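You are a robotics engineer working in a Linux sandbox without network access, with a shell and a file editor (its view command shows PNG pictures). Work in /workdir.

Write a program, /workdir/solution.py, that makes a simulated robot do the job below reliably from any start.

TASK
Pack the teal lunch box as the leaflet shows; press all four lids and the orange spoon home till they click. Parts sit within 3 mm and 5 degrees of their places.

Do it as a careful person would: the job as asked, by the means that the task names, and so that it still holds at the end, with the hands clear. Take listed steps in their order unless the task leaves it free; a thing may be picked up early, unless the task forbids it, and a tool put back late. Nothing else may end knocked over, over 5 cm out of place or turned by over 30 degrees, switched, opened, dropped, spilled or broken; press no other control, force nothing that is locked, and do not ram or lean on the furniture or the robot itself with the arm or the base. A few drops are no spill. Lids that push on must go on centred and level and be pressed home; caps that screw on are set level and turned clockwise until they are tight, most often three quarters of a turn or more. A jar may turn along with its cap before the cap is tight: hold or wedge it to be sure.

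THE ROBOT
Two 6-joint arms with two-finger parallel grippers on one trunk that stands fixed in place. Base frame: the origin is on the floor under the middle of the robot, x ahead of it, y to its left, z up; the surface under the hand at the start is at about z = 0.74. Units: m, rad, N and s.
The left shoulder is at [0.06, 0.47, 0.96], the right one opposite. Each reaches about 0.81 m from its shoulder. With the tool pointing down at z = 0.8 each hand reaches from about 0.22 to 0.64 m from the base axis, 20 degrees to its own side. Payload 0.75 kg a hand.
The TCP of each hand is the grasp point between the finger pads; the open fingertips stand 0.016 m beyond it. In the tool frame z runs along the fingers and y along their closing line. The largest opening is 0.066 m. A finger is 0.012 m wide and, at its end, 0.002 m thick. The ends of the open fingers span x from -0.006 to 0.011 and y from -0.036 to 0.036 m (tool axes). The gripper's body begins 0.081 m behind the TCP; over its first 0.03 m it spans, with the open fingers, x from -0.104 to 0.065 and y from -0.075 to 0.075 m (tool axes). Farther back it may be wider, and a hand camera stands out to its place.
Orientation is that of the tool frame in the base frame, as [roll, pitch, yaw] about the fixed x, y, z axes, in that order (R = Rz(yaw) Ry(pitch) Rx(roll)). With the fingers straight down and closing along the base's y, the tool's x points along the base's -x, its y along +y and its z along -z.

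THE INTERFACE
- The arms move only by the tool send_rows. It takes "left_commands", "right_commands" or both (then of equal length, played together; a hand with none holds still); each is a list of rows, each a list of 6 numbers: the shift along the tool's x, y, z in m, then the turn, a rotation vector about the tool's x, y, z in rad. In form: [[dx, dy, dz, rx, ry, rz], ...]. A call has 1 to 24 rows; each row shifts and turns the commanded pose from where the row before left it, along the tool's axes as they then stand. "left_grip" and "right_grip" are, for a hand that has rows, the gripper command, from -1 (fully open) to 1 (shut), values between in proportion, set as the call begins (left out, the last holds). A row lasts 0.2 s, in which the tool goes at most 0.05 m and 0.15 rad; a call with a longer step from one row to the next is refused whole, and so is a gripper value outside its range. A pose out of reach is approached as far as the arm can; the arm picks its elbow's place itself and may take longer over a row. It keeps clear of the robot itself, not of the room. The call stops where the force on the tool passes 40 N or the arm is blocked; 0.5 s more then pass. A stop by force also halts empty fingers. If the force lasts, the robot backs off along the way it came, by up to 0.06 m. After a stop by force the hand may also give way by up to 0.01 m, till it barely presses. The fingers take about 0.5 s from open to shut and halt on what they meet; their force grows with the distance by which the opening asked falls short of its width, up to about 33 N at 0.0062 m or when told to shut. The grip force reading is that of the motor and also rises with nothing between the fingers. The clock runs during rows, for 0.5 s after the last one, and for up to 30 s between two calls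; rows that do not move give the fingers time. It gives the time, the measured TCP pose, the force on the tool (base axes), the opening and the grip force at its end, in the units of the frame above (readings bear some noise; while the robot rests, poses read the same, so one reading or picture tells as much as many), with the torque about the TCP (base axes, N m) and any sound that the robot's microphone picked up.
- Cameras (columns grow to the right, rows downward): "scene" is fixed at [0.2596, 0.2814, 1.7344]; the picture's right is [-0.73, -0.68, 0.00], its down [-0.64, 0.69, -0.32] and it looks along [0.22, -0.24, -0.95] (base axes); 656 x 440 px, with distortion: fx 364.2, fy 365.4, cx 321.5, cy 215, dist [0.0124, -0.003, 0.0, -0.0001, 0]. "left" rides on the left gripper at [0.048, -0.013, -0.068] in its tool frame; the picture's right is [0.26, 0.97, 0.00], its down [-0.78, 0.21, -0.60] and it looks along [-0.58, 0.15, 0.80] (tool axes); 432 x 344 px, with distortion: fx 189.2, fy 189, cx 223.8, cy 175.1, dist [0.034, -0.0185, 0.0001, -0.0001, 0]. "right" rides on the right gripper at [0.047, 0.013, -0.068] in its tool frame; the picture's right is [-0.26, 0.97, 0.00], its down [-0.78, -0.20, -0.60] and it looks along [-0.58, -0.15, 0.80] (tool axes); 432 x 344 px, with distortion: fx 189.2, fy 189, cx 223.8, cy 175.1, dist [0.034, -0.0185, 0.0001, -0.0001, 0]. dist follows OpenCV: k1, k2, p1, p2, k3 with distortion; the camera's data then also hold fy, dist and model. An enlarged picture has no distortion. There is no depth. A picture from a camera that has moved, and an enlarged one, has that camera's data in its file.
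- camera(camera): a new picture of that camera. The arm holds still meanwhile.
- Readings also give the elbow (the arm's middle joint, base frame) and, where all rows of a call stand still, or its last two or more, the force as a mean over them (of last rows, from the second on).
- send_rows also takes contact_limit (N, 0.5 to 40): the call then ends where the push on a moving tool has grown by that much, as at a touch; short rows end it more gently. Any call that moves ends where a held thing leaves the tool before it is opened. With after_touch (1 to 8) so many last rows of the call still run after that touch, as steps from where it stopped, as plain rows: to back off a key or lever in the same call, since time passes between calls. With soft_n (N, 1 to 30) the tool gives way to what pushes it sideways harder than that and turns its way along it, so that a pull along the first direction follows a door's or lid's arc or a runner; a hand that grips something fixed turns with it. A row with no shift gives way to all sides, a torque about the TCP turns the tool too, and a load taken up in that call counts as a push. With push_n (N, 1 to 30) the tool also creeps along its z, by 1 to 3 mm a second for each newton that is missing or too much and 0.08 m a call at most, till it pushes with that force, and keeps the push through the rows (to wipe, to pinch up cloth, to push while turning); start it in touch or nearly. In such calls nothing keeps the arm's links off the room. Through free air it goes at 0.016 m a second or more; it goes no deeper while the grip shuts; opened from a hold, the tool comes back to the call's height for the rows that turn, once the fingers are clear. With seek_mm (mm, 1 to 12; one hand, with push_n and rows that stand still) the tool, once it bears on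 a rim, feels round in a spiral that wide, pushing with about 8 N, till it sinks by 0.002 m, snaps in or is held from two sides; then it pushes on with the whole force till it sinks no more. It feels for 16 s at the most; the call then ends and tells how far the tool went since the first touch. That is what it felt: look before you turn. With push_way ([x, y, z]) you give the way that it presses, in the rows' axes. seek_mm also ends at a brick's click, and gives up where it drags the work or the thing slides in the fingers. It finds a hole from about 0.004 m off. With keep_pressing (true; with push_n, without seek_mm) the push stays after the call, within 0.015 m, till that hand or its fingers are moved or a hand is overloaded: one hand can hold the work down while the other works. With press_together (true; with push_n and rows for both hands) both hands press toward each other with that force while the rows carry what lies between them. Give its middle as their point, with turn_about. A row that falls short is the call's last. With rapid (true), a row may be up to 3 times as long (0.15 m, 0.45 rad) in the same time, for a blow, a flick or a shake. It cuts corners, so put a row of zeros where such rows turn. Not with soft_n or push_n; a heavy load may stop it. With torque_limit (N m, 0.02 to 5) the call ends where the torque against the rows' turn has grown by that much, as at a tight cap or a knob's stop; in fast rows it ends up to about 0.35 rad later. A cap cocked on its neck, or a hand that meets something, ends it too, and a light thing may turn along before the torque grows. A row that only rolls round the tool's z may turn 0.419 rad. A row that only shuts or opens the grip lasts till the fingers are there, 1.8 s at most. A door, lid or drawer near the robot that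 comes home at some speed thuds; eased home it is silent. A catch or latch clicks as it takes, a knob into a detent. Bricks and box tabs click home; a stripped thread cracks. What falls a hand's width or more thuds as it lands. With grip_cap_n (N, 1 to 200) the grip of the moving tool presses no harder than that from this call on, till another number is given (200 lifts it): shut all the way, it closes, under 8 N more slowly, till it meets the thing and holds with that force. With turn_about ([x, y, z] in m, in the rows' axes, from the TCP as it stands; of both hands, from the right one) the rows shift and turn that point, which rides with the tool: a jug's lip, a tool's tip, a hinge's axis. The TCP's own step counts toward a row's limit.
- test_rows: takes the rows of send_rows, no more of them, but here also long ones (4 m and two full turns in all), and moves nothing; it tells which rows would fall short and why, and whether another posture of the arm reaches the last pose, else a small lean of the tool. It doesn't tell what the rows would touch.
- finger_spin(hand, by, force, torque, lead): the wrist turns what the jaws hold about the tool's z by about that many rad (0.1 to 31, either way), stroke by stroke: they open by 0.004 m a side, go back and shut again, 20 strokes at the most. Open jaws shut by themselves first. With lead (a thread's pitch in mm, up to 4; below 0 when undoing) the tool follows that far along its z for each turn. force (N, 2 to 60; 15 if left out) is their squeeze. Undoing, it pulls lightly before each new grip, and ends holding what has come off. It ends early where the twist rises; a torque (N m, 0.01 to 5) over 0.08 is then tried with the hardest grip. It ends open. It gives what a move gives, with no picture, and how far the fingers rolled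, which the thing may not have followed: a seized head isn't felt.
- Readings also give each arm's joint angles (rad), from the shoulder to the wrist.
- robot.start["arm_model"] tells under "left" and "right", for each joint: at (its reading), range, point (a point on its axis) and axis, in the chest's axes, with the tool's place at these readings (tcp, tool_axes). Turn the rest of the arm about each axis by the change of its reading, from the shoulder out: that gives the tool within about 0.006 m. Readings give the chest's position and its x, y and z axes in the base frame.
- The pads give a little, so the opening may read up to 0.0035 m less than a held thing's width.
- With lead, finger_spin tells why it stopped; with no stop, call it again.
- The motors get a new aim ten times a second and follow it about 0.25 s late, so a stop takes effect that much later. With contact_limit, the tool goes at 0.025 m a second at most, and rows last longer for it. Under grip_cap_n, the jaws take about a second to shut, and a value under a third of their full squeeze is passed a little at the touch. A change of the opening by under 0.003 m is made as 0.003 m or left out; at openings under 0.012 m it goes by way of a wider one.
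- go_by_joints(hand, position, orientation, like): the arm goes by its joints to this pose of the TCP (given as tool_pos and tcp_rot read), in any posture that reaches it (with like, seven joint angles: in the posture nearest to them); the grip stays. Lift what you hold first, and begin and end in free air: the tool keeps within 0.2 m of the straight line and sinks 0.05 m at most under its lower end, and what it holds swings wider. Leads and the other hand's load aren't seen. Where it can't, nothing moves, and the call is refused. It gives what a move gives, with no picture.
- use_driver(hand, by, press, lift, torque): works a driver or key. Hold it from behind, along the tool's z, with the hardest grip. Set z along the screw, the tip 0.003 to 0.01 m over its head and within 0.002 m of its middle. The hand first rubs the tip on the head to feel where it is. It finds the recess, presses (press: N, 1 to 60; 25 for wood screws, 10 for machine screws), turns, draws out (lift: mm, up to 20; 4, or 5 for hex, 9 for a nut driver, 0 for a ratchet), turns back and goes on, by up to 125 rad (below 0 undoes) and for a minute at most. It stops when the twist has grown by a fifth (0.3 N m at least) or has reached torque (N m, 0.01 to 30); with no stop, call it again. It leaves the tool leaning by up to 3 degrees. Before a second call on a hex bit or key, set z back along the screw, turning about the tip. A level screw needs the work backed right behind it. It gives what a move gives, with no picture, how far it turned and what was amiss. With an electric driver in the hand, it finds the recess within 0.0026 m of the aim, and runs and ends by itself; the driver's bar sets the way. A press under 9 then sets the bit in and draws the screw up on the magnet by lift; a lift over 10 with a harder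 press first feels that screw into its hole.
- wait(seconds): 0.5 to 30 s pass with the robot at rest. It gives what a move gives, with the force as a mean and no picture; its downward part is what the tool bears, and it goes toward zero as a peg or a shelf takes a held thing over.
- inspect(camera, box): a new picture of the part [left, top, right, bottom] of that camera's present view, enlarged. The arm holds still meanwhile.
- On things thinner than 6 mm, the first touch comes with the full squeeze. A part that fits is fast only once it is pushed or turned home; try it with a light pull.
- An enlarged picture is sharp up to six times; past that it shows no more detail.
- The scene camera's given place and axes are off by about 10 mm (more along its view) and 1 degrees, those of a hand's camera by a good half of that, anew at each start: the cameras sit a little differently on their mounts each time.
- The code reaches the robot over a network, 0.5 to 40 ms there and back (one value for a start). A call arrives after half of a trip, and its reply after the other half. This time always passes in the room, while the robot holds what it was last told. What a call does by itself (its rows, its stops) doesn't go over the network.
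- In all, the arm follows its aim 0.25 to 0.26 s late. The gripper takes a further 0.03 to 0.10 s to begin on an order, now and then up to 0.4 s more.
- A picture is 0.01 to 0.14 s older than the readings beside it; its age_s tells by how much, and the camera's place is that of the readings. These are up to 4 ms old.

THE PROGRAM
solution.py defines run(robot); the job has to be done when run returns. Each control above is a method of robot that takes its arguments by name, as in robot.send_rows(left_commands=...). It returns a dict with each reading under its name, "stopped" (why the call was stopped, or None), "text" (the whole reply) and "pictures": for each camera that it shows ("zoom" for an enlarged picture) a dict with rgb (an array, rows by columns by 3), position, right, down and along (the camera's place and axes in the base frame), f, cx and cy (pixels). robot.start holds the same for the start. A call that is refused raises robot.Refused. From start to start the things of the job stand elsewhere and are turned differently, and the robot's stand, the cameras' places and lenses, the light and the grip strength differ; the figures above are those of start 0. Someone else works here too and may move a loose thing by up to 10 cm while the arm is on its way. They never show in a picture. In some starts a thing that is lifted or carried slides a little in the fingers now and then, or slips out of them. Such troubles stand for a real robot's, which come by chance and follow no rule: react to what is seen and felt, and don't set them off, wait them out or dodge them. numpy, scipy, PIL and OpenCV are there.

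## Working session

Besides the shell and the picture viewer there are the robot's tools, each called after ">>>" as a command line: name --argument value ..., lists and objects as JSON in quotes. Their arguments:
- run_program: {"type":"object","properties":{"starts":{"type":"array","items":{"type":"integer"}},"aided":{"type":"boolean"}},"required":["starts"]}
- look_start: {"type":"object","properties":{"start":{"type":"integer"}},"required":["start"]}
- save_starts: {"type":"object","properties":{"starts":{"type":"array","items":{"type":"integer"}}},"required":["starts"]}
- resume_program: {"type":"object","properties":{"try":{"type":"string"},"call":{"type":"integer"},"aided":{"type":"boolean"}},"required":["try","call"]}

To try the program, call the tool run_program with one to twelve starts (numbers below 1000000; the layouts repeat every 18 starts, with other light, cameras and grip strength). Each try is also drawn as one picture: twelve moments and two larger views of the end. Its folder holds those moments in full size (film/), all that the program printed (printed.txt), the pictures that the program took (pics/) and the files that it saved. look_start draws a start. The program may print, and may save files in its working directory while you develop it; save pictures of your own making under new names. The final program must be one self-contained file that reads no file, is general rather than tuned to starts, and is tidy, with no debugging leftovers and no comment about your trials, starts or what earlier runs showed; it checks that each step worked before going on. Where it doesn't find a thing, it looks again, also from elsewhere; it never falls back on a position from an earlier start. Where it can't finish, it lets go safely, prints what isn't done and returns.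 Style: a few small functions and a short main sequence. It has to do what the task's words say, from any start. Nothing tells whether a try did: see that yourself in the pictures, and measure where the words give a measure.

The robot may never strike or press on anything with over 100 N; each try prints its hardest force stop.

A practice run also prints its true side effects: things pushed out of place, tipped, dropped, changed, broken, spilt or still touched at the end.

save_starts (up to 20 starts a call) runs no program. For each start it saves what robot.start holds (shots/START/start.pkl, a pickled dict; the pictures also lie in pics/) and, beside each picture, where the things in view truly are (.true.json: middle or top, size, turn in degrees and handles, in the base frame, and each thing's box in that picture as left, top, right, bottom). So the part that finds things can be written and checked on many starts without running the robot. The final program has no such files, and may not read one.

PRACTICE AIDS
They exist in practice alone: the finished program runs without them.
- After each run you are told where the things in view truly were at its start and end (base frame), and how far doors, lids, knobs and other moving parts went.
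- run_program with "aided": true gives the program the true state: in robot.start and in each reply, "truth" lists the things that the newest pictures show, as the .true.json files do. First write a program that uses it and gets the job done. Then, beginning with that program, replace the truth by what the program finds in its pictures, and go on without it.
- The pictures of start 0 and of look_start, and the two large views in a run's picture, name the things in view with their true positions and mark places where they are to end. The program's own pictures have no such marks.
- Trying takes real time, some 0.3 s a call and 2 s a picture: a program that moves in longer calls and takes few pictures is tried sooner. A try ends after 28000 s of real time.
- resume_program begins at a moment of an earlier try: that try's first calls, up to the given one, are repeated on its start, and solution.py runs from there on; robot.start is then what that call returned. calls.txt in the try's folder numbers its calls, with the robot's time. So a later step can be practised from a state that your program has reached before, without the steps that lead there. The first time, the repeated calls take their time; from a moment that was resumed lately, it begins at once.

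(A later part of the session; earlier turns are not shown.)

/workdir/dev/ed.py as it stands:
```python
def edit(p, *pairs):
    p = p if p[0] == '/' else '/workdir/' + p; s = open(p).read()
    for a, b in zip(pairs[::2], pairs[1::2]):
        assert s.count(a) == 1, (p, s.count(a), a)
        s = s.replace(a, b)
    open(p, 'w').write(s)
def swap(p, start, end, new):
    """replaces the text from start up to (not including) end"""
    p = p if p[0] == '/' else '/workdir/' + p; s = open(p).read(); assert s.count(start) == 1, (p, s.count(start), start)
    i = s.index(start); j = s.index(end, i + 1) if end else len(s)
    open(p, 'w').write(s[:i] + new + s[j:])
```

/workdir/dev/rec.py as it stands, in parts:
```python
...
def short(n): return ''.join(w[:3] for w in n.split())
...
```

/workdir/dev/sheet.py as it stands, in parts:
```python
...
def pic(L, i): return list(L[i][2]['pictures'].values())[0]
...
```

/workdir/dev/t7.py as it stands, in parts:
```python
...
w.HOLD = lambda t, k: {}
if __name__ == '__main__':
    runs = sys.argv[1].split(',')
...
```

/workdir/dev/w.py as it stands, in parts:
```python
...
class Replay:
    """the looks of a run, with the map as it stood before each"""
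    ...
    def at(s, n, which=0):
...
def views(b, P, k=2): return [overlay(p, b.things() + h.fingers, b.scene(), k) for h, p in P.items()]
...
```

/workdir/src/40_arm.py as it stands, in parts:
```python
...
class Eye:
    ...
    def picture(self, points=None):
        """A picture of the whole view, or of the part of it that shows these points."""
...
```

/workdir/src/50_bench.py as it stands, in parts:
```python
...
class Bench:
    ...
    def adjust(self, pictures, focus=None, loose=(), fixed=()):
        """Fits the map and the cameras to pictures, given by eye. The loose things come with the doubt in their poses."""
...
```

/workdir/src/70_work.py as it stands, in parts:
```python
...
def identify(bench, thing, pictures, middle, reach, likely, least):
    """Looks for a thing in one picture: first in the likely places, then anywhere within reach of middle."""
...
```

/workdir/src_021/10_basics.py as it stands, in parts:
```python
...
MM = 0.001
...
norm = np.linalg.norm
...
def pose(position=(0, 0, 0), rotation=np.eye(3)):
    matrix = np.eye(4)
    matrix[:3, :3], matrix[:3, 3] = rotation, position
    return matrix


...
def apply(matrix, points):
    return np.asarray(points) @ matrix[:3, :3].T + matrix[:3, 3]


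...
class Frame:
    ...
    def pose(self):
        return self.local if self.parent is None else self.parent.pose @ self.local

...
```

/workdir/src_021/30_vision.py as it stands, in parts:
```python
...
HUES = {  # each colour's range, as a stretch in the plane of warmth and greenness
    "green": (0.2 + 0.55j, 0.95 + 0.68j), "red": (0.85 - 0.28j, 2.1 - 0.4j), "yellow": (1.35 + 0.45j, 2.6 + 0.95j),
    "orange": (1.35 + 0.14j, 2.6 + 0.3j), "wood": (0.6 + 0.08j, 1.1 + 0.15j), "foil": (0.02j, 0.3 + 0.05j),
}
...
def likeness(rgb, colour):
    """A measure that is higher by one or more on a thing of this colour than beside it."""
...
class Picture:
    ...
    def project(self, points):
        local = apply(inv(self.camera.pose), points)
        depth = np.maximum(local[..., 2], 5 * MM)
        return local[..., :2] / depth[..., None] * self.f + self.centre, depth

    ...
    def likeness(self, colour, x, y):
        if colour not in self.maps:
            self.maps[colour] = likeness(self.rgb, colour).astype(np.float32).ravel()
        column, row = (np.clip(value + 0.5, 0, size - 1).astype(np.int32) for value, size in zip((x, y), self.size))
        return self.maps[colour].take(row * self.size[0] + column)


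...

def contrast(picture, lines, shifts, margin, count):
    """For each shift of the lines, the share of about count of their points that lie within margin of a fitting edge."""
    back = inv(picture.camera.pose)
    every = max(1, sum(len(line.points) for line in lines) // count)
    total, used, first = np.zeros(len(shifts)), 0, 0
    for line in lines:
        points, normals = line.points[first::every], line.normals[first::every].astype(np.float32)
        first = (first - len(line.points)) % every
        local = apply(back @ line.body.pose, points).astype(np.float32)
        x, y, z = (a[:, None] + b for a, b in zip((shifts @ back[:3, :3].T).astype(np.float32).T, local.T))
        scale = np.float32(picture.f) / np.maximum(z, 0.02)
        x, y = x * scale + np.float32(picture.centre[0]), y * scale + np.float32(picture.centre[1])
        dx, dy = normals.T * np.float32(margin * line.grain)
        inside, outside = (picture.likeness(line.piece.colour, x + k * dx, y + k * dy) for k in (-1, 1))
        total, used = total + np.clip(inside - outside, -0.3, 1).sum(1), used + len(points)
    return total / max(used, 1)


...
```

>>> run_program --starts '[0,17,19,22,25,29,33,35]' --aided true

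```text
start 0: the program ran to its end; ended at 41 s after 21 calls; force stops 0; side effects: none; picture: runs/022_start0/film.png
truly, at the start (base frame, m): teal lunch box middle [0.475, -0.005, 0.769], turned -90.0 degrees; long divider middle [0.525, -0.283, 0.767], turned -85.0 degrees; short divider middle [0.577, -0.218, 0.767], turned -85.0 degrees; short divider middle [0.586, -0.338, 0.767], turned -85.0 degrees; green guacamole pot middle [0.59, 0.177, 0.764], turned 2.0 degrees; red salsa pot middle [0.558, 0.326, 0.764], turned 115.0 degrees; yellow queso pot middle [0.587, 0.253, 0.764], turned 2.0 degrees; foil burrito middle [0.415, 0.291, 0.762], turned -88.0 degrees; foil burrito middle [0.34, 0.288, 0.762], turned -88.0 degrees; blue ice pack middle [0.319, 0.178, 0.766], turned 125.0 degrees; mandarin middle [0.421, 0.178, 0.762], turned 2.0 degrees; green pot lid middle [0.503, 0.25, 0.749], turned 2.0 degrees; red pot lid middle [0.506, 0.174, 0.749], turned 2.0 degrees; yellow pot lid middle [0.478, 0.329, 0.749], turned -84.0 degrees; lunch box lid middle [0.362, -0.295, 0.757], turned -85.0 degrees; orange spoon middle [0.481, -0.286, 0.749], turned -85.0 degrees
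truly, at the end (base frame, m): teal lunch box middle [0.475, -0.005, 0.769], turned -90.0 degrees; long divider middle [0.525, -0.283, 0.767], turned -85.0 degrees; short divider middle [0.577, -0.218, 0.767], turned -85.0 degrees; short divider middle [0.586, -0.338, 0.767], turned -85.0 degrees; green guacamole pot middle [0.59, 0.177, 0.764], turned 2.0 degrees; red salsa pot middle [0.558, 0.326, 0.764], turned 115.0 degrees; yellow queso pot middle [0.587, 0.253, 0.764], turned 2.0 degrees; foil burrito middle [0.415, 0.291, 0.762], turned -88.0 degrees; foil burrito middle [0.34, 0.288, 0.762], turned -88.0 degrees; blue ice pack middle [0.319, 0.178, 0.766], turned 125.0 degrees; mandarin middle [0.421, 0.178, 0.762], turned 2.0 degrees; green pot lid middle [0.503, 0.25, 0.749], turned 2.0 degrees; red pot lid middle [0.506, 0.174, 0.749], turned 2.0 degrees; yellow pot lid middle [0.478, 0.329, 0.749], turned -84.0 degrees; lunch box lid middle [0.362, -0.295, 0.757], turned -85.0 degrees; orange spoon middle [0.481, -0.286, 0.749], turned -85.0 degrees

start 17: the program ran to its end; ended at 38 s after 19 calls; force stops 0; side effects: none; picture: runs/022_start17/film.png
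truly, at the start (base frame, m): teal lunch box middle [0.48, 0.041, 0.769], turned 14.0 degrees; long divider middle [0.501, -0.239, 0.767], turned -91.0 degrees; short divider middle [0.559, -0.18, 0.767], turned -91.0 degrees; short divider middle [0.557, -0.3, 0.767], turned -91.0 degrees; green guacamole pot middle [0.577, 0.218, 0.764], turned -1.0 degrees; red salsa pot middle [0.578, 0.37, 0.764], turned -1.0 degrees; yellow queso pot middle [0.578, 0.294, 0.764], turned -1.0 degrees; foil burrito middle [0.419, 0.35, 0.762], turned -100.0 degrees; foil burrito middle [0.329, 0.39, 0.762], turned -179.0 degrees; blue ice pack middle [0.322, 0.228, 0.766], turned -1.0 degrees; mandarin middle [0.409, 0.227, 0.762], turned -1.0 degrees; green pot lid middle [0.494, 0.295, 0.749], turned -1.0 degrees; red pot lid middle [0.493, 0.219, 0.749], turned -1.0 degrees; yellow pot lid middle [0.494, 0.371, 0.749], turned -1.0 degrees; lunch box lid middle [0.338, -0.235, 0.757], turned -91.0 degrees; orange spoon middle [0.457, -0.238, 0.749], turned -91.0 degrees
truly, at the end (base frame, m): teal lunch box middle [0.48, 0.041, 0.769], turned 14.0 degrees; long divider middle [0.501, -0.239, 0.767], turned -91.0 degrees; short divider middle [0.559, -0.18, 0.767], turned -91.0 degrees; short divider middle [0.557, -0.3, 0.767], turned -91.0 degrees; green guacamole pot middle [0.577, 0.218, 0.764], turned -1.0 degrees; red salsa pot middle [0.578, 0.37, 0.764], turned -1.0 degrees; yellow queso pot middle [0.578, 0.294, 0.764], turned -1.0 degrees; foil burrito middle [0.419, 0.35, 0.762], turned -100.0 degrees; foil burrito middle [0.329, 0.39, 0.762], turned -179.0 degrees; blue ice pack middle [0.322, 0.228, 0.766], turned -1.0 degrees; mandarin middle [0.409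, 0.227, 0.762], turned -1.0 degrees; green pot lid middle [0.494, 0.295, 0.749], turned -1.0 degrees; red pot lid middle [0.493, 0.219, 0.749], turned -1.0 degrees; yellow pot lid middle [0.494, 0.371, 0.749], turned -1.0 degrees; lunch box lid middle [0.338, -0.235, 0.757], turned -91.0 degrees; orange spoon middle [0.457, -0.238, 0.749], turned -91.0 degrees

start 19: the program ran to its end; ended at 36 s after 19 calls; force stops 0; side effects: none; picture: runs/022_start19/film.png
truly, at the start (base frame, m): teal lunch box middle [0.48, -0.001, 0.769], turned -92.0 degrees; long divider middle [0.503, -0.289, 0.767], turned -87.0 degrees; short divider middle [0.556, -0.225, 0.767], turned -87.0 degrees; short divider middle [0.564, -0.345, 0.767], turned -87.0 degrees; green guacamole pot middle [0.577, 0.184, 0.764], turned 0.0 degrees; red salsa pot middle [0.564, 0.325, 0.764], turned 89.0 degrees; yellow queso pot middle [0.577, 0.26, 0.764], turned 0.0 degrees; foil burrito middle [0.407, 0.304, 0.762], turned -90.0 degrees; foil burrito middle [0.332, 0.303, 0.762], turned -90.0 degrees; blue ice pack middle [0.322, 0.19, 0.766], turned 0.0 degrees; mandarin middle [0.409, 0.191, 0.762], turned 0.0 degrees; green pot lid middle [0.493, 0.259, 0.749], turned 0.0 degrees; red pot lid middle [0.493, 0.183, 0.749], turned 0.0 degrees; yellow pot lid middle [0.492, 0.335, 0.749], turned 0.0 degrees; lunch box lid middle [0.34, -0.298, 0.757], turned -87.0 degrees; orange spoon middle [0.459, -0.292, 0.749], turned -87.0 degrees
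truly, at the end (base frame, m): teal lunch box middle [0.48, -0.001, 0.769], turned -92.0 degrees; long divider middle [0.503, -0.289, 0.767], turned -87.0 degrees; short divider middle [0.556, -0.225, 0.767], turned -87.0 degrees; short divider middle [0.564, -0.345, 0.767], turned -87.0 degrees; green guacamole pot middle [0.577, 0.184, 0.764], turned 0.0 degrees; red salsa pot middle [0.564, 0.325, 0.764], turned 89.0 degrees; yellow queso pot middle [0.577, 0.26, 0.764], turned 0.0 degrees; foil burrito middle [0.407, 0.304, 0.762], turned -90.0 degrees; foil burrito middle [0.332, 0.303, 0.762], turned -90.0 degrees; blue ice pack middle [0.322, 0.19, 0.766], turned 0.0 degrees; mandarin middle [0.409, 0.191, 0.762], turned 0.0 degrees; green pot lid middle [0.493, 0.259, 0.749], turned 0.0 degrees; red pot lid middle [0.493, 0.183, 0.749], turned 0.0 degrees; yellow pot lid middle [0.492, 0.335, 0.749], turned 0.0 degrees; lunch box lid middle [0.34, -0.298, 0.757], turned -87.0 degrees; orange spoon middle [0.459, -0.292, 0.749], turned -87.0 degrees

start 22: the program ran to its end; ended at 43 s after 23 calls; force stops 0; side effects: none; picture: runs/022_start22/film.png
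truly, at the start (base frame, m): teal lunch box middle [0.501, 0.148, 0.769], turned -34.0 degrees; long divider middle [0.498, -0.137, 0.767], turned -89.0 degrees; short divider middle [0.553, -0.076, 0.767], turned -89.0 degrees; short divider middle [0.556, -0.196, 0.767], turned -89.0 degrees; green guacamole pot middle [0.587, 0.34, 0.764], turned -4.0 degrees; red salsa pot middle [0.588, 0.488, 0.764], turned 21.0 degrees; yellow queso pot middle [0.57, 0.41, 0.764], turned 0.0 degrees; foil burrito middle [0.4, 0.455, 0.762], turned -90.0 degrees; foil burrito middle [0.325, 0.455, 0.762], turned -90.0 degrees; blue ice pack middle [0.315, 0.342, 0.766], turned 0.0 degrees; mandarin middle [0.402, 0.342, 0.762], turned 0.0 degrees; green pot lid middle [0.486, 0.41, 0.749], turned 0.0 degrees; red pot lid middle [0.486, 0.334, 0.749], turned 0.0 degrees; yellow pot lid middle [0.486, 0.486, 0.749], turned 0.0 degrees; lunch box lid middle [0.335, -0.141, 0.757], turned -89.0 degrees; orange spoon middle [0.454, -0.139, 0.749], turned -89.0 degrees
truly, at the end (base frame, m): teal lunch box middle [0.501, 0.148, 0.769], turned -34.0 degrees; long divider middle [0.498, -0.137, 0.767], turned -89.0 degrees; short divider middle [0.553, -0.076, 0.767], turned -89.0 degrees; short divider middle [0.556, -0.196, 0.767], turned -89.0 degrees; green guacamole pot middle [0.587, 0.34, 0.764], turned -4.0 degrees; red salsa pot middle [0.588, 0.488, 0.764], turned 21.0 degrees; yellow queso pot middle [0.57, 0.41, 0.764], turned 0.0 degrees; foil burrito middle [0.4, 0.455, 0.762], turned -90.0 degrees; foil burrito middle [0.325, 0.455, 0.762], turned -90.0 degrees; blue ice pack middle [0.315, 0.342, 0.766], turned 0.0 degrees; mandarin middle [0.402, 0.342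, 0.762], turned 0.0 degrees; green pot lid middle [0.486, 0.41, 0.749], turned 0.0 degrees; red pot lid middle [0.486, 0.334, 0.749], turned 0.0 degrees; yellow pot lid middle [0.486, 0.486, 0.749], turned 0.0 degrees; lunch box lid middle [0.335, -0.141, 0.757], turned -89.0 degrees; orange spoon middle [0.454, -0.139, 0.749], turned -89.0 degrees

start 25: the program ran to its end; ended at 36 s after 21 calls; force stops 0; side effects: none; picture: runs/022_start25/film.png
truly, at the start (base frame, m): teal lunch box middle [0.47, -0.015, 0.769], turned 19.0 degrees; long divider middle [0.524, -0.283, 0.767], turned -87.0 degrees; short divider middle [0.578, -0.221, 0.767], turned -87.0 degrees; short divider middle [0.583, -0.341, 0.767], turned -87.0 degrees; green guacamole pot middle [0.573, 0.176, 0.764], turned 5.0 degrees; red salsa pot middle [0.561, 0.328, 0.764], turned 5.0 degrees; yellow queso pot middle [0.567, 0.252, 0.764], turned 5.0 degrees; foil burrito middle [0.394, 0.283, 0.762], turned -85.0 degrees; foil burrito middle [0.319, 0.277, 0.762], turned -85.0 degrees; blue ice pack middle [0.308, 0.171, 0.766], turned -32.0 degrees; mandarin middle [0.405, 0.171, 0.762], turned 5.0 degrees; green pot lid middle [0.484, 0.245, 0.749], turned 5.0 degrees; red pot lid middle [0.49, 0.17, 0.749], turned 5.0 degrees; yellow pot lid middle [0.478, 0.321, 0.749], turned 5.0 degrees; lunch box lid middle [0.361, -0.291, 0.757], turned -87.0 degrees; orange spoon middle [0.48, -0.285, 0.749], turned -87.0 degrees
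truly, at the end (base frame, m): teal lunch box middle [0.47, -0.015, 0.769], turned 19.0 degrees; long divider middle [0.524, -0.283, 0.767], turned -87.0 degrees; short divider middle [0.578, -0.221, 0.767], turned -87.0 degrees; short divider middle [0.583, -0.341, 0.767], turned -87.0 degrees; green guacamole pot middle [0.573, 0.176, 0.764], turned 5.0 degrees; red salsa pot middle [0.561, 0.328, 0.764], turned 5.0 degrees; yellow queso pot middle [0.567, 0.252, 0.764], turned 5.0 degrees; foil burrito middle [0.394, 0.283, 0.762], turned -85.0 degrees; foil burrito middle [0.319, 0.277, 0.762], turned -85.0 degrees; blue ice pack middle [0.308, 0.171, 0.766], turned -32.0 degrees; mandarin middle [0.405, 0.171, 0.762], turned 5.0 degrees; green pot lid middle [0.484, 0.245, 0.749], turned 5.0 degrees; red pot lid middle [0.49, 0.17, 0.749], turned 5.0 degrees; yellow pot lid middle [0.478, 0.321, 0.749], turned 5.0 degrees; lunch box lid middle [0.361, -0.291, 0.757], turned -87.0 degrees; orange spoon middle [0.48, -0.285, 0.749], turned -87.0 degrees

start 29: the program ran to its end; ended at 38 s after 19 calls; force stops 0; side effects: none; picture: runs/022_start29/film.png
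truly, at the start (base frame, m): teal lunch box middle [0.475, 0.015, 0.769], turned -3.0 degrees; long divider middle [0.504, -0.286, 0.767], turned -92.0 degrees; short divider middle [0.562, -0.228, 0.767], turned -92.0 degrees; short divider middle [0.558, -0.348, 0.767], turned -92.0 degrees; green guacamole pot middle [0.57, 0.184, 0.764], turned 0.0 degrees; red salsa pot middle [0.569, 0.345, 0.764], turned 122.0 degrees; yellow queso pot middle [0.57, 0.26, 0.764], turned 0.0 degrees; foil burrito middle [0.4, 0.305, 0.762], turned -90.0 degrees; foil burrito middle [0.325, 0.305, 0.762], turned -90.0 degrees; blue ice pack middle [0.315, 0.192, 0.766], turned 0.0 degrees; mandarin middle [0.402, 0.192, 0.762], turned 0.0 degrees; green pot lid middle [0.486, 0.26, 0.749], turned 0.0 degrees; red pot lid middle [0.486, 0.184, 0.749], turned 0.0 degrees; yellow pot lid middle [0.486, 0.336, 0.749], turned 0.0 degrees; lunch box lid middle [0.341, -0.28, 0.757], turned -92.0 degrees; orange spoon middle [0.459, -0.285, 0.749], turned -92.0 degrees
truly, at the end (base frame, m): teal lunch box middle [0.475, 0.015, 0.769], turned -3.0 degrees; long divider middle [0.504, -0.286, 0.767], turned -92.0 degrees; short divider middle [0.562, -0.228, 0.767], turned -92.0 degrees; short divider middle [0.558, -0.348, 0.767], turned -92.0 degrees; green guacamole pot middle [0.57, 0.184, 0.764], turned 0.0 degrees; red salsa pot middle [0.569, 0.345, 0.764], turned 122.0 degrees; yellow queso pot middle [0.57, 0.26, 0.764], turned 0.0 degrees; foil burrito middle [0.4, 0.305, 0.762], turned -90.0 degrees; foil burrito middle [0.325, 0.305, 0.762], turned -90.0 degrees; blue ice pack middle [0.315, 0.192, 0.766], turned 0.0 degrees; mandarin middle [0.402, 0.192, 0.762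], turned 0.0 degrees; green pot lid middle [0.486, 0.26, 0.749], turned 0.0 degrees; red pot lid middle [0.486, 0.184, 0.749], turned 0.0 degrees; yellow pot lid middle [0.486, 0.336, 0.749], turned 0.0 degrees; lunch box lid middle [0.341, -0.28, 0.757], turned -92.0 degrees; orange spoon middle [0.459, -0.285, 0.749], turned -92.0 degrees

start 33: the program ran to its end; ended at 36 s after 21 calls; force stops 0; side effects: none; picture: runs/022_start33/film.png
truly, at the start (base frame, m): teal lunch box middle [0.492, -0.014, 0.769], turned 169.0 degrees; long divider middle [0.511, -0.294, 0.767], turned -96.0 degrees; short divider middle [0.574, -0.241, 0.767], turned -96.0 degrees; short divider middle [0.561, -0.36, 0.767], turned -96.0 degrees; green guacamole pot middle [0.563, 0.171, 0.764], turned 2.0 degrees; red salsa pot middle [0.57, 0.328, 0.764], turned 169.0 degrees; yellow queso pot middle [0.56, 0.247, 0.764], turned 2.0 degrees; foil burrito middle [0.381, 0.265, 0.762], turned 145.0 degrees; foil burrito middle [0.279, 0.266, 0.762], turned 85.0 degrees; blue ice pack middle [0.307, 0.17, 0.766], turned 2.0 degrees; mandarin middle [0.394, 0.173, 0.762], turned 2.0 degrees; green pot lid middle [0.476, 0.244, 0.749], turned 2.0 degrees; red pot lid middle [0.479, 0.168, 0.749], turned 2.0 degrees; yellow pot lid middle [0.473, 0.32, 0.749], turned 2.0 degrees; lunch box lid middle [0.349, -0.277, 0.757], turned -96.0 degrees; orange spoon middle [0.467, -0.29, 0.749], turned -96.0 degrees
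truly, at the end (base frame, m): teal lunch box middle [0.492, -0.014, 0.769], turned 169.0 degrees; long divider middle [0.511, -0.294, 0.767], turned -96.0 degrees; short divider middle [0.574, -0.241, 0.767], turned -96.0 degrees; short divider middle [0.561, -0.36, 0.767], turned -96.0 degrees; green guacamole pot middle [0.563, 0.171, 0.764], turned 2.0 degrees; red salsa pot middle [0.57, 0.328, 0.764], turned 169.0 degrees; yellow queso pot middle [0.56, 0.247, 0.764], turned 2.0 degrees; foil burrito middle [0.381, 0.265, 0.762], turned 145.0 degrees; foil burrito middle [0.279, 0.266, 0.762], turned 85.0 degrees; blue ice pack middle [0.307, 0.17, 0.766], turned 2.0 degrees; mandarin middle [0.394, 0.173, 0.762], turned 2.0 degrees; green pot lid middle [0.476, 0.244, 0.749], turned 2.0 degrees; red pot lid middle [0.479, 0.168, 0.749], turned 2.0 degrees; yellow pot lid middle [0.473, 0.32, 0.749], turned 2.0 degrees; lunch box lid middle [0.349, -0.277, 0.757], turned -96.0 degrees; orange spoon middle [0.467, -0.29, 0.749], turned -96.0 degrees

start 35: the program ran to its end; ended at 48 s after 21 calls; force stops 0; side effects: none; picture: runs/022_start35/film.png
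truly, at the start (base frame, m): teal lunch box middle [0.48, 0.041, 0.769], turned 14.0 degrees; long divider middle [0.501, -0.239, 0.767], turned -91.0 degrees; short divider middle [0.559, -0.18, 0.767], turned -91.0 degrees; short divider middle [0.556, -0.3, 0.767], turned -91.0 degrees; green guacamole pot middle [0.577, 0.218, 0.764], turned -1.0 degrees; red salsa pot middle [0.578, 0.37, 0.764], turned -1.0 degrees; yellow queso pot middle [0.578, 0.294, 0.764], turned -1.0 degrees; foil burrito middle [0.419, 0.35, 0.762], turned -100.0 degrees; foil burrito middle [0.329, 0.39, 0.762], turned -179.0 degrees; blue ice pack middle [0.322, 0.228, 0.766], turned -1.0 degrees; mandarin middle [0.409, 0.227, 0.762], turned -1.0 degrees; green pot lid middle [0.494, 0.294, 0.749], turned -1.0 degrees; red pot lid middle [0.493, 0.218, 0.749], turned -1.0 degrees; yellow pot lid middle [0.494, 0.37, 0.749], turned -1.0 degrees; lunch box lid middle [0.338, -0.235, 0.757], turned -91.0 degrees; orange spoon middle [0.457, -0.238, 0.749], turned -91.0 degrees
truly, at the end (base frame, m): teal lunch box middle [0.48, 0.041, 0.769], turned 14.0 degrees; long divider middle [0.501, -0.239, 0.767], turned -91.0 degrees; short divider middle [0.559, -0.18, 0.767], turned -91.0 degrees; short divider middle [0.556, -0.3, 0.767], turned -91.0 degrees; green guacamole pot middle [0.577, 0.218, 0.764], turned -1.0 degrees; red salsa pot middle [0.578, 0.37, 0.764], turned -1.0 degrees; yellow queso pot middle [0.578, 0.294, 0.764], turned -1.0 degrees; foil burrito middle [0.419, 0.35, 0.762], turned -100.0 degrees; foil burrito middle [0.329, 0.39, 0.762], turned -179.0 degrees; blue ice pack middle [0.322, 0.228, 0.766], turned -1.0 degrees; mandarin middle [0.409,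 0.227, 0.762], turned -1.0 degrees; green pot lid middle [0.494, 0.294, 0.749], turned -1.0 degrees; red pot lid middle [0.493, 0.218, 0.749], turned -1.0 degrees; yellow pot lid middle [0.494, 0.37, 0.749], turned -1.0 degrees; lunch box lid middle [0.338, -0.235, 0.757], turned -91.0 degrees; orange spoon middle [0.457, -0.238, 0.749], turned -91.0 degrees
```

```bash
cd /workdir; for s in 0 17 19 22 25 29 33 35; do echo "== $s"; grep -E "SURVEY|TROUBLE|Trace" runs/022_start$s/log.txt | cut -c1-250;  grep -E "look [lr] .*(potlid|londiv)" runs/022_start$s/log.txt | sed 's/\[[^]]*\]//g' | cut -c1-260 | head -4; done; grep -c "leaflet" /dev/null
```

```text
== 0
[22 39 81] SURVEY londiv 6 shodiv 4 shodiv 1 greguapot 2 redsalpot 4 yelquepot 3 grepotlid 2 redpotlid 2 yelpotlid 3 foibur 2 foibur 178 bluicepac 2 man 1 lunboxlid 2 oraspo 2
   look l  tealunbox:0.63/40 greguapot:0.79/20 redsalpot:0.77/22 yelquepot:0.75/20 grepotlid:0.85/22 redpotlid:0.84/21 yelpotlid:0.79/24 foibur:0.70/34 foibur:0.56/30 man:0.77/22 boa:0.89/80
   look r  tealunbox:0.79/29 lunboxlid:0.90/131 londiv:0.60/54 shodiv:0.62/36 shodiv:0.50/34 oraspo:0.88/38 tra:0.91/93
   look l  tealunbox:0.85/165 londiv:0.63/42 shodiv:0.06/13 shodiv:0.55/27 foibur:0.42/50 oraspo:0.67/29 boa:0.00/11
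== 17
[20 36 76] SURVEY londiv 3 shodiv 10 shodiv 9 greguapot 1 redsalpot 2 yelquepot 2 grepotlid 2 redpotlid 2 yelpotlid 2 foibur 3 foibur 1 bluicepac 1 man 1 lunboxlid 1 oraspo 2
   look l  tealunbox:0.86/38 greguapot:0.75/20 redsalpot:0.80/21 yelquepot:0.79/20 grepotlid:0.81/22 redpotlid:0.77/22 yelpotlid:0.78/23 foibur:0.68/33 foibur:0.64/39 bluicepac:0.71/34 man:0.81/23 boa:0.78/75
   look r  tealunbox:0.69/51 lunboxlid:0.88/126 londiv:0.48/53 shodiv:0.47/36 shodiv:0.46/33 oraspo:0.85/35 tra:0.94/85
   look r  tealunbox:0.65/51 lunboxlid:0.88/126 londiv:0.48/54 oraspo:0.85/35 tra:0.93/85
   look l  tealunbox:0.88/170 lunboxlid:0.33/11 londiv:0.54/47 shodiv:0.22/28 shodiv:0.11/49 oraspo:0.61/19 tra:0.57/19
== 19
[20 35 70] SURVEY londiv 5 shodiv 2 shodiv 2 greguapot 4 redsalpot 5 yelquepot 5 grepotlid 5 redpotlid 4 yelpotlid 5 foibur 6 foibur 10 bluicepac 4 man 4 lunboxlid 4 oraspo 3
   look l  tealunbox:0.88/46 greguapot:0.78/19 redsalpot:0.76/21 yelquepot:0.75/20 grepotlid:0.84/21 redpotlid:0.80/21 yelpotlid:0.81/22 foibur:0.77/36 foibur:0.55/33 bluicepac:0.84/33 man:0.85/22 boa:0.78/77
   look l  tealunbox:0.88/143 redpotlid:0.77/18 boa:0.80/16
   look r  tealunbox:0.66/31 lunboxlid:0.89/129 londiv:0.78/54 shodiv:0.59/35 shodiv:0.60/36 oraspo:0.88/37 tra:0.92/91
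   look l  tealunbox:0.74/167 londiv:0.71/38 shodiv:0.14/17 shodiv:0.55/43 oraspo:0.60/11 tra:0.40/11
== 22
[24 42 85] SURVEY londiv 0 shodiv 0 shodiv 10 greguapot 1 redsalpot 1 yelquepot 1 grepotlid 2 redpotlid 1 yelpotlid 2 foibur 3 foibur 12 bluicepac 2 man 2 lunboxlid 2 oraspo 1
   look l  tealunbox:0.77/26 greguapot:0.83/20 redsalpot:0.83/20 yelquepot:0.84/21 grepotlid:0.85/22 redpotlid:0.78/23 yelpotlid:0.85/22 foibur:0.50/34 foibur:0.33/29 bluicepac:0.90/35 man:0.79/24 boa:0.78/73
   look r  tealunbox:0.84/52 lunboxlid:0.93/140 londiv:0.59/55 shodiv:0.44/37 shodiv:0.49/31 greguapot:0.79/15 yelquepot:0.73/11 tra:0.87/88
   look l  tealunbox:0.91/182 londiv:0.52/19 shodiv:0.15/51 tra:0.63/15
   look r  tealunbox:0.74/95 londiv:0.65/30 shodiv:0.36/18 greguapot:0.75/36 yelquepot:0.84/33 oraspo:0.75/12 boa:0.31/12 tra:0.80/21
== 25
[22 35 70] SURVEY londiv 3 shodiv 6 shodiv 5 greguapot 4 redsalpot 6 yelquepot 5 grepotlid 4 redpotlid 3 yelpotlid 5 foibur 6 foibur 5 bluicepac 3 man 4 lunboxlid 4 oraspo 4
   look l  tealunbox:0.76/64 greguapot:0.79/20 redsalpot:0.84/21 yelquepot:0.75/20 grepotlid:0.85/22 redpotlid:0.80/21 yelpotlid:0.81/23 foibur:0.75/37 foibur:0.77/33 bluicepac:0.84/34 man:0.69/22 boa:0.82/78
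   look r  tealunbox:0.80/41 lunboxlid:0.95/129 londiv:0.81/53 shodiv:0.57/36 shodiv:0.54/35 oraspo:0.88/37 tra:0.92/91
   look l  tealunbox:0.81/152 lunboxlid:0.75/16 londiv:0.73/60 shodiv:0.28/21 shodiv:0.63/47 oraspo:0.76/38 boa:0.71/10 tra:0.45/18
== 29
[20 37 77] SURVEY londiv 2 shodiv 10 shodiv 10 greguapot 0 redsalpot 2 yelquepot 1 grepotlid 1 redpotlid 1 yelpotlid 1 foibur 2 foibur 1 bluicepac 1 man 2 lunboxlid 2 oraspo 2
   look l  tealunbox:0.79/35 greguapot:0.83/20 redsalpot:0.84/21 yelquepot:0.84/21 grepotlid:0.81/23 redpotlid:0.73/22 yelpotlid:0.81/23 foibur:0.76/34 man:0.82/24 boa:0.80/78
   look r  tealunbox:0.77/43 lunboxlid:0.88/128 londiv:0.72/54 shodiv:0.45/36 shodiv:0.46/35 oraspo:0.86/38 tra:0.93/91
   look l  tealunbox:0.93/166 lunboxlid:0.41/25 londiv:0.58/53 shodiv:0.14/31 shodiv:0.14/46 oraspo:0.66/28 boa:0.73/11 tra:0.80/36
== 33
[22 35 72] SURVEY londiv 6 shodiv 11 shodiv 4 greguapot 1 redsalpot 3 yelquepot 2 grepotlid 1 redpotlid 1 yelpotlid 2 foibur 6 foibur 1 bluicepac 2 man 1 lunboxlid 3 oraspo 4
   look l  tealunbox:0.82/45 greguapot:0.79/20 redsalpot:0.84/21 yelquepot:0.83/20 grepotlid:0.85/22 redpotlid:0.80/21 yelpotlid:0.81/23 foibur:0.74/34 foibur:0.57/39 bluicepac:0.89/33 man:0.85/22 boa:0.84/77
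   look r  tealunbox:0.76/31 lunboxlid:0.86/127 londiv:0.53/53 shodiv:0.46/37 shodiv:0.46/35 oraspo:0.57/38 tra:0.94/91
   look l  tealunbox:0.89/171 lunboxlid:0.56/35 londiv:0.83/54 shodiv:0.11/33 shodiv:0.73/45 oraspo:0.84/34 tra:0.55/27
== 35
[22 45 85] SURVEY londiv 2 shodiv 7 shodiv 8 greguapot 4 redsalpot 5 yelquepot 4 grepotlid 4 redpotlid 4 yelpotlid 5 foibur 4 foibur 6 bluicepac 4 man 4 lunboxlid 3 oraspo 1
   look l  tealunbox:0.78/14 greguapot:0.80/21 redsalpot:0.72/21 yelquepot:0.76/21 grepotlid:0.85/23 redpotlid:0.77/22 yelpotlid:0.78/23 foibur:0.64/34 bluicepac:0.69/35 man:0.82/24 boa:0.76/78
   look r  tealunbox:0.76/51 londiv:0.61/53 shodiv:0.41/33 shodiv:0.41/37 oraspo:0.80/37 tra:0.93/90
   look r  tealunbox:0.76/51 lunboxlid:0.88/126 londiv:0.48/54 shodiv:0.54/33 shodiv:0.50/36 oraspo:0.88/37 tra:0.91/77
   look l  tealunbox:0.90/169 lunboxlid:0.55/16 londiv:0.66/45 shodiv:0.16/41 shodiv:0.09/49 oraspo:0.81/17 tra:0.25/20
0
```

```bash
cd /workdir; ls runs/022_start0/*.jpg runs/022_start22/*.jpg | xargs -n1 basename | tr '\n' ' '; ./lg 022_start0 0 24 | cut -c1-150; ./show 022_start0 2 10s 13l 022_start22:13l 022_start29:16r
```

```text
v0006s.jpg v0008l.jpg v0009s.jpg v0010s.jpg v0013l.jpg v0015l.jpg v0016s.jpg v0017s.jpg v0020r.jpg v0021l.jpg v0022r.jpg v0006s.jpg v0008l.jpg v0010r.jpg v0011s.jpg v0012s.jpg v0015l.jpg v0017l.jpg v0018s.jpg v0019s.jpg v0022r.jpg v0023l.jpg v0024r.jpg 6 look s [0 0 0 0 0 0]
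6 look s [0.3 -0.4 0.8 0.1 0.1 0] tealunbox:.75/97
6 seek -> True cpu 2.7
8 look l [0.8 -3.4 -0.6 2.9 -2.1 -1.1] tealunbox:.87/149
9 look s [0 0.1 -0.3 0 0 0] tealunbox:.76/67
9 look s [0.1 0 -0.3 0 0 0] tealunbox:.69/67
9 seek -> True cpu 1
10 look s [0.1 0 0.1 0 0 0] tealunbox:.73/69
13 look l [8 1.6 -5.1 -0.6 1.4 -0.5] tealunbox:.63/40
13 seek -> True cpu 2.9
15 look l [3 0.4 -0.6 -0.1 -0.1 -0.8] tealunbox:.89/154
16 look s [0 -0.1 1.2 0 0 0] tealunbox:.71/112
16 look s [0.1 -0.1 0.9 0 0 0] tealunbox:.69/112
16 seek -> True cpu 2.4
17 look s [-0.1 0.1 1.3 0 0 0] tealunbox:.72/115
17 look s [0 0 0.9 0 0 0] tealunbox:.73/115
17 look s [0 0 0.1 0 0 0] tealunbox:.74/115
20 look r [13.6 3.2 3.9 1.6 -0.4 -1.4] tealunbox:.79/29
20 seek -> True cpu 6.2
21 look l [-0.3 0.3 -1.6 0.3 0.2 -0.1] tealunbox:.85/165
22 look r [0.2 0 0.5 0 -0.1 0] tealunbox:.88/63
22 SURVEY londiv 6 shodiv 4 shodiv 1 greguapot 2 redsalpot 4 yelquepot 3 grepotlid 2 redpotlid 2 yelpotlid 3 foibur 2 foibur 178 bluicepac 2 man 1 lun
22 cpu 17[ WARN:0@0.023] global loadsave.cpp:275 findDecoder imread_('runs/022_start22/v0013l.jpg'): can't open/read file: check file path/integrity
Traceback (most recent call last):
  File "<stdin>", line 7, in <module>
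cv2.error: OpenCV(4.12.0) /io/opencv/modules/imgproc/src/resize.cpp:4208: error: (-215:Assertion failed) !ssize.empty() in function 'resize'
```

```bash
cd /workdir; ./show 022_start0 2 13l 21l 022_start22:15l 022_start22:22r
```

```text
(no output)
```

View /workdir/pics/a.png

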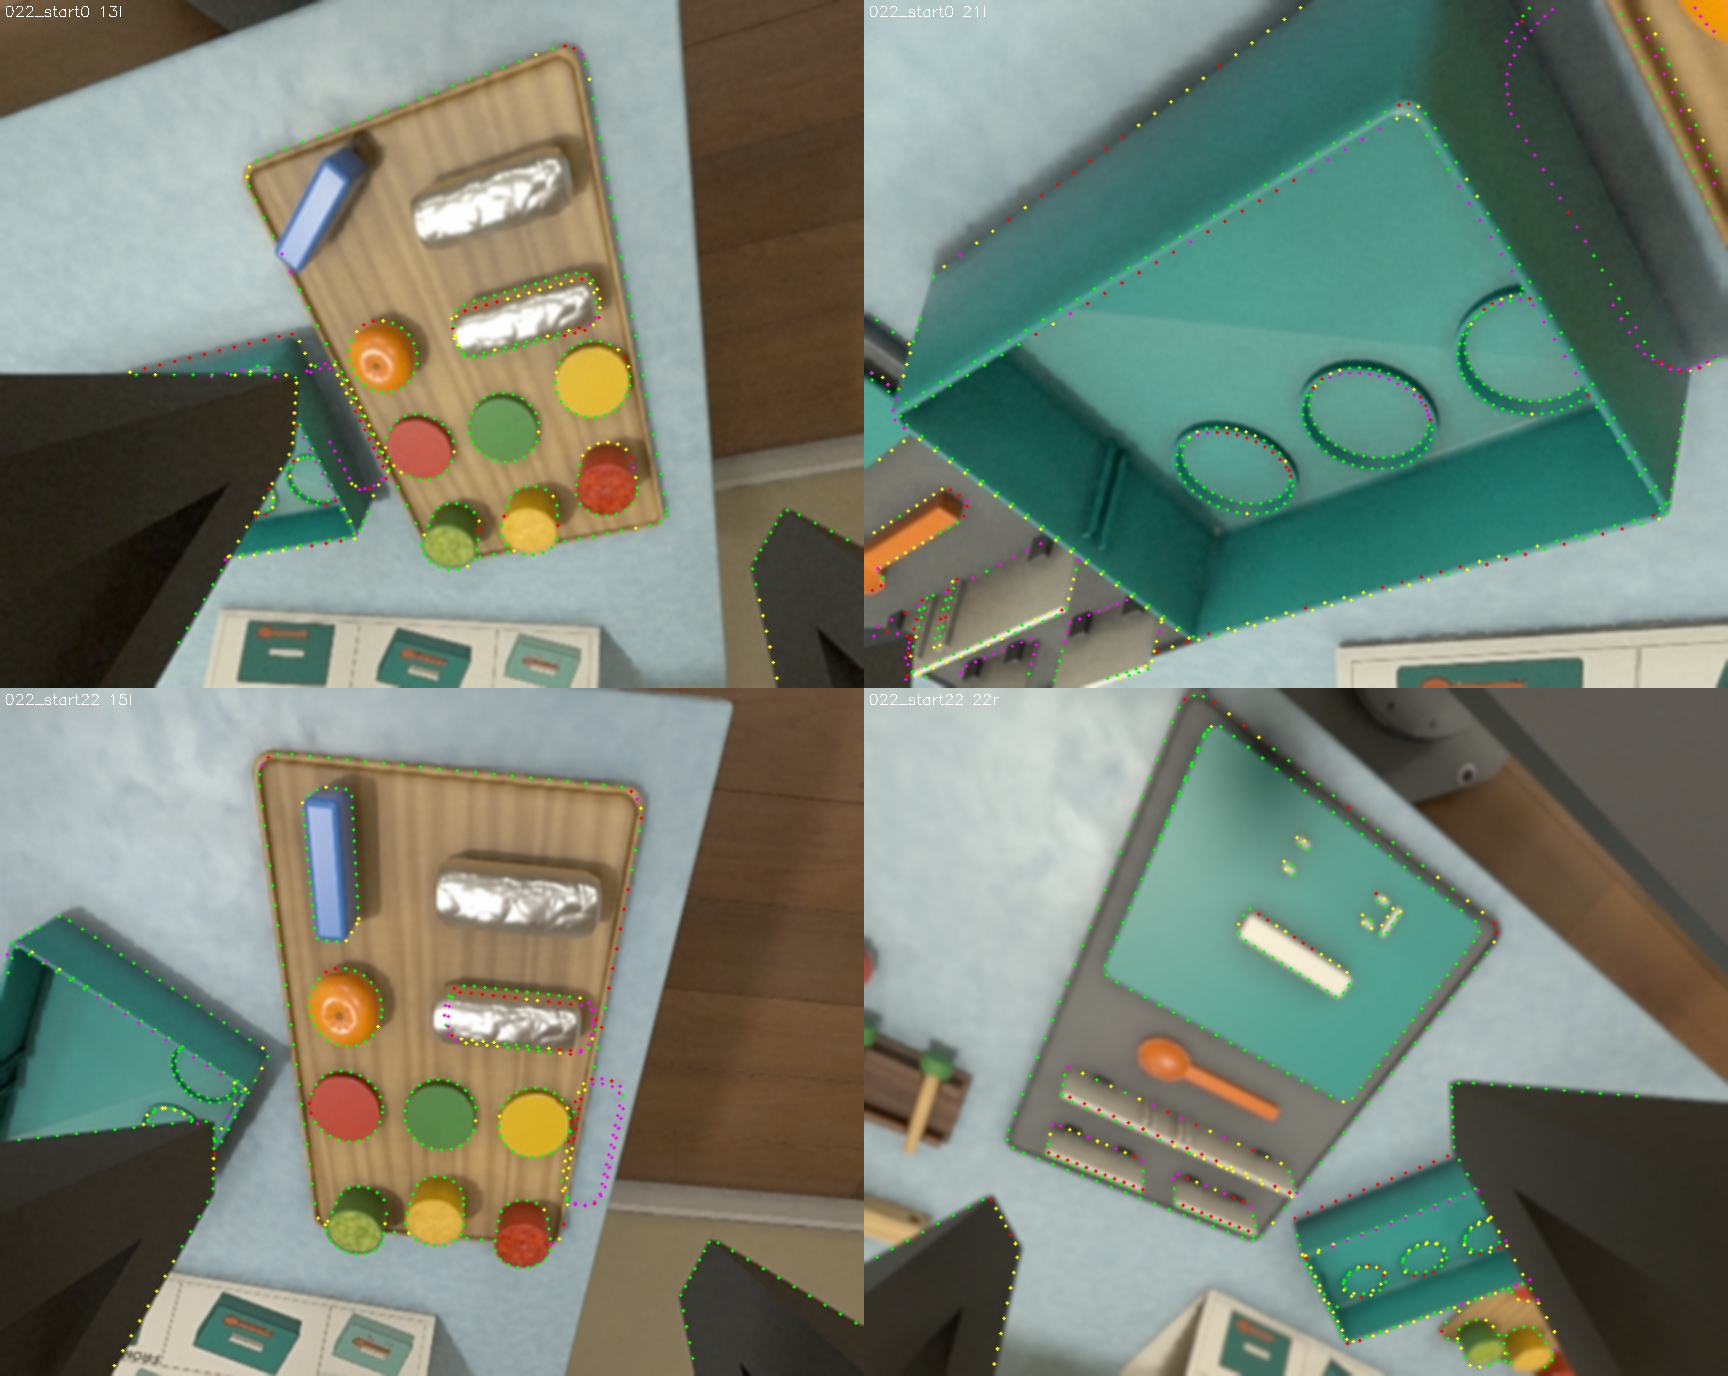

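```bash
cd /workdir; cat > dev/t8.py <<'EOF'
# finds the parts anew in the hands' survey views
from w import *
import w, multiprocessing as mp
def one(run):
    R = Replay(run); out = []; T = [x for e in R.L for x in e[2].get('truth') or []]
    for side in ('left', 'right'):
        name = 'board' if side == 'left' else 'tray'
        n = next(e[0] for e in R.S if e[2] == [side] and e[3] is None and name in e[-1]['names'] and e[-1]['frames'][e[-1]['names'].index(name)][2])
        b, jobs, P, focus, loose = R.at(n); hand = getattr(b, side); tray = next(t for t in b.trays if t.name == name)
        parts = [j.thing for j in jobs if j.hand is hand]
        for p in parts: p.found = False
        holders = w.holders_on(tray) if hasattr(w, 'holders_on') else {"long divider": [tray.pose @ at(0, 85, 4, yaw) for yaw in (0, 180)], "short divider": [tray.pose @ at(x, 142, 4) for x in (60, -60)]}
        b.adjust(P)
        for least, thing in product((0.75, 0.55), parts):
            if not thing.found: identify(b, thing, P, tray.pose[:3, 3], 0.18, holders.get(thing.name, ()), least)
        M = b.adjust(P)
        box = [x for x in T if x['name'] == b.box.name][-1]; d = b.box.pose[:2, 3] - box['centre'][:2]
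        E = {p: min([p.pose[:2, 3] - d - x['centre'][:2] for x in T if x['name'] == p.name], key=norm) for p in parts if p.found}
        m = np.median(list(E.values()), 0)
        out += [f"{short(p.name)[:5]} {norm(E[p] - m) / MM:.0f}/{M[p].share:.2f}" if p.found else f'{short(p.name)} MISSING' for p in parts] + [f'[{norm(m) / MM:.0f}]']
        if len(sys.argv) > 2: cv2.imwrite(f'/workdir/pics/{run}{side}.png', views(b, P)[0][..., ::-1])
    return run + ' ' + ' '.join(out)
if __name__ == '__main__':
    with mp.Pool(2) as p: print(*p.map(one, [f'022_start{s}' for s in sys.argv[1].split(',')], 1), sep='\n')
EOF
cd dev; time OMP_NUM_THREADS=1 python3 t8.py 0,17,19,22,25,29,33,35 v
```

```text
022_start0 gregu 2/0.79 redsa 3/0.81 yelqu 2/0.79 grepo 0/0.85 redpo 1/0.76 yelpo 2/0.75 foibu 3/0.85 foibu 2/0.74 bluic 3/0.81 man 2/0.77 [2] londi 0/0.72 shodi 5/0.62 shodi 7/0.53 lunbo 3/0.89 orasp 2/0.88 [4]
022_start17 gregu 0/0.79 redsa 2/0.80 yelqu 1/0.83 grepo 1/0.85 redpo 1/0.81 yelpo 1/0.74 foibu 4/0.72 foibur MISSING bluic 2/0.74 man 1/0.81 [1] londi 1/0.47 shodi 7/0.51 shodi 8/0.53 lunbo 2/0.88 orasp 2/0.85 [3]
022_start19 greguapot MISSING redsa 0/0.76 yelqu 72/0.71 grepo 2/0.85 redpo 3/0.76 yelpo 2/0.81 foibu 3/0.75 foibu 2/0.76 bluic 4/0.62 man 1/0.73 [4] londi 0/0.76 shodi 6/0.46 shodi 6/0.50 lunbo 4/0.88 orasp 2/0.88 [8]
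022_start22 gregu 0/0.80 redsa 1/0.83 yelqu 1/0.84 grepo 0/0.85 redpo 0/0.78 yelpo 0/0.77 foibu 1/0.90 foibu 1/0.71 bluic 1/0.90 man 1/0.79 [0] londi 1/0.58 shodi 2/0.49 shodi 0/0.44 lunbo 2/0.93 orasp 2/0.89 [6]
022_start25 gregu 3/0.83 redsa 3/0.84 yelqu 2/0.75 grepo 0/0.85 redpo 2/0.76 yelpo 1/0.78 foibu 4/0.75 foibu 2/0.75 bluic 5/0.87 man 2/0.73 [6] londi 0/0.81 shodi 9/0.51 shodi 8/0.50 lunbo 3/0.95 orasp 1/0.88 [2]
022_start29 gregu 1/0.83 redsa 1/0.80 yelqu 0/0.84 grepo 0/0.81 redpo 1/0.85 yelpo 1/0.81 foibu 2/0.78 foibu 1/0.78 bluic 1/0.67 man 0/0.81 [2] londi 0/0.79 shodi 7/0.50 shodi 10/0.51 lunbo 2/0.88 orasp 1/0.86 [2]
022_start33 gregu 1/0.79 redsa 2/0.80 yelqu 1/0.79 grepo 0/0.85 redpo 0/0.80 yelpo 0/0.81 foibu 0/0.76 foibu 2/0.69 bluic 1/0.89 man 1/0.81 [1] londi 1/0.53 shodi 8/0.42 shodi 4/0.44 lunbo 2/0.86 orasp 0/0.83 [4]
022_start35 gregu 0/0.80 redsa 1/0.72 yelqu 2/0.76 grepo 0/0.81 redpo 0/0.81 yelpo 1/0.78 foibu 1/0.67 foibu 1/0.63 bluic 2/0.77 man 1/0.75 [2] londi 1/0.50 shodi 7/0.55 shodi 5/0.65 lunbo 3/0.88 orasp 3/0.85 [4]
real	0m23.172s
user	0m44.657s
sys	0m0.231s
```

```bash
cd /workdir; ./p <<'EOF'
from ed import *
edit('src/30_vision.py','''def contrast(''','''def hue_fits(picture, body):
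    """Whether the middle of a body's top looks more like its own colour than like any other of the hues."""
    piece = body.pieces[-1]
    x, y = picture.project(apply(body.pose, (piece.points + piece.middle + (0, 0, piece.middle[2])) / 2))[0].T
    return piece.colour not in HUES or piece.colour == max(HUES, key=lambda colour: np.median(picture.likeness(colour, x, y)))


def contrast(''')
from w import *
import w
for s in (0,17,19,22,25,29,33,35):
    R=Replay(f'022_start{s}'); out=[]
    for side,name in (('left','board'),('right','tray')):
        n = next(e[0] for e in R.S if e[2] == [side] and e[3] is None and name in e[-1]['names'] and e[-1]['frames'][e[-1]['names'].index(name)][2])
        b, jobs, P, focus, loose = R.at(n); b.adjust(P); pic,=P.values()
        for j in jobs:
            piece=j.thing.pieces[-1]
            if j.hand.side==side and j.thing.found and piece.colour in HUES:
                x, y = pic.project(apply(j.thing.pose, (piece.points + piece.middle + (0, 0, piece.middle[2])) / 2))[0].T
                L={c:np.median(pic.likeness(c,x,y)) for c in HUES}; own=L.pop(piece.colour); o=max(L,key=L.get)
                out.append(f'{short(j.thing.name)[:6]} {own:.1f}>{o[:2]}{L[o]:.1f}')
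    print(s,*out,sep=' | ')
EOF
```

```text
0 | gregua 2.6>wo1.1 | redsal 2.8>or1.1 | yelque 3.2>or1.7 | grepot 3.5>fo0.8 | redpot 3.4>wo0.9 | yelpot 3.7>or1.2 | foibur 3.7>gr0.7 | foibur 1.9>gr1.0 | man 2.4>wo2.2 | oraspo 2.6>wo1.7
17 | gregua 2.4>wo1.3 | redsal 3.0>or1.0 | yelque 2.4>wo1.8 | grepot 3.3>fo0.9 | redpot 3.2>wo0.9 | yelpot 3.6>or1.2 | foibur 3.6>gr0.6 | foibur 3.6>wo0.8 | man 1.0>wo2.8 | oraspo 2.4>wo1.6
19 | gregua 2.5>wo1.2 | redsal 2.9>or1.0 | yelque 2.7>or1.7 | grepot 3.4>fo0.8 | redpot 3.3>wo0.9 | yelpot 3.6>or1.2 | foibur 3.7>gr0.7 | foibur 3.7>wo0.8 | man 1.7>wo2.8 | oraspo 2.5>wo2.0
22 | gregua 2.6>wo1.1 | redsal 2.7>or1.0 | yelque 3.2>or1.8 | grepot 3.1>fo0.7 | redpot 3.0>or0.7 | yelpot 3.6>or0.9 | foibur 3.6>wo0.7 | foibur 2.4>gr0.6 | man 2.6>wo1.9
25 | gregua 2.3>wo1.3 | redsal 2.8>or1.0 | yelque 3.0>or1.7 | grepot 3.6>fo0.9 | redpot 3.3>wo0.8 | yelpot 3.6>or1.2 | foibur 3.6>gr0.6 | foibur 3.6>gr0.7 | man 2.1>wo2.4 | oraspo 2.5>wo1.6
29 | gregua 2.4>wo1.3 | redsal 3.0>or1.0 | yelque 2.6>or1.8 | grepot 2.9>fo1.0 | redpot 3.1>wo0.9 | yelpot 3.7>or1.3 | foibur 3.6>gr0.6 | man 2.1>wo2.3 | oraspo 2.4>re1.5
33 | gregua 2.6>wo1.2 | redsal 2.9>or1.0 | yelque 2.7>or1.7 | grepot 3.2>fo0.8 | redpot 3.2>wo0.9 | yelpot 3.5>or1.1 | foibur 3.7>gr0.7 | foibur 3.7>wo0.8 | man 2.6>wo2.1 | oraspo 2.2>wo1.7
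35 | gregua 2.3>wo1.3 | redsal 2.9>or0.9 | yelque 2.9>or1.9 | grepot 3.4>fo0.9 | redpot 3.2>wo0.8 | yelpot 3.4>or1.2 | foibur 3.5>wo0.8 | man 2.4>wo2.2 | oraspo 2.4>wo1.5
```

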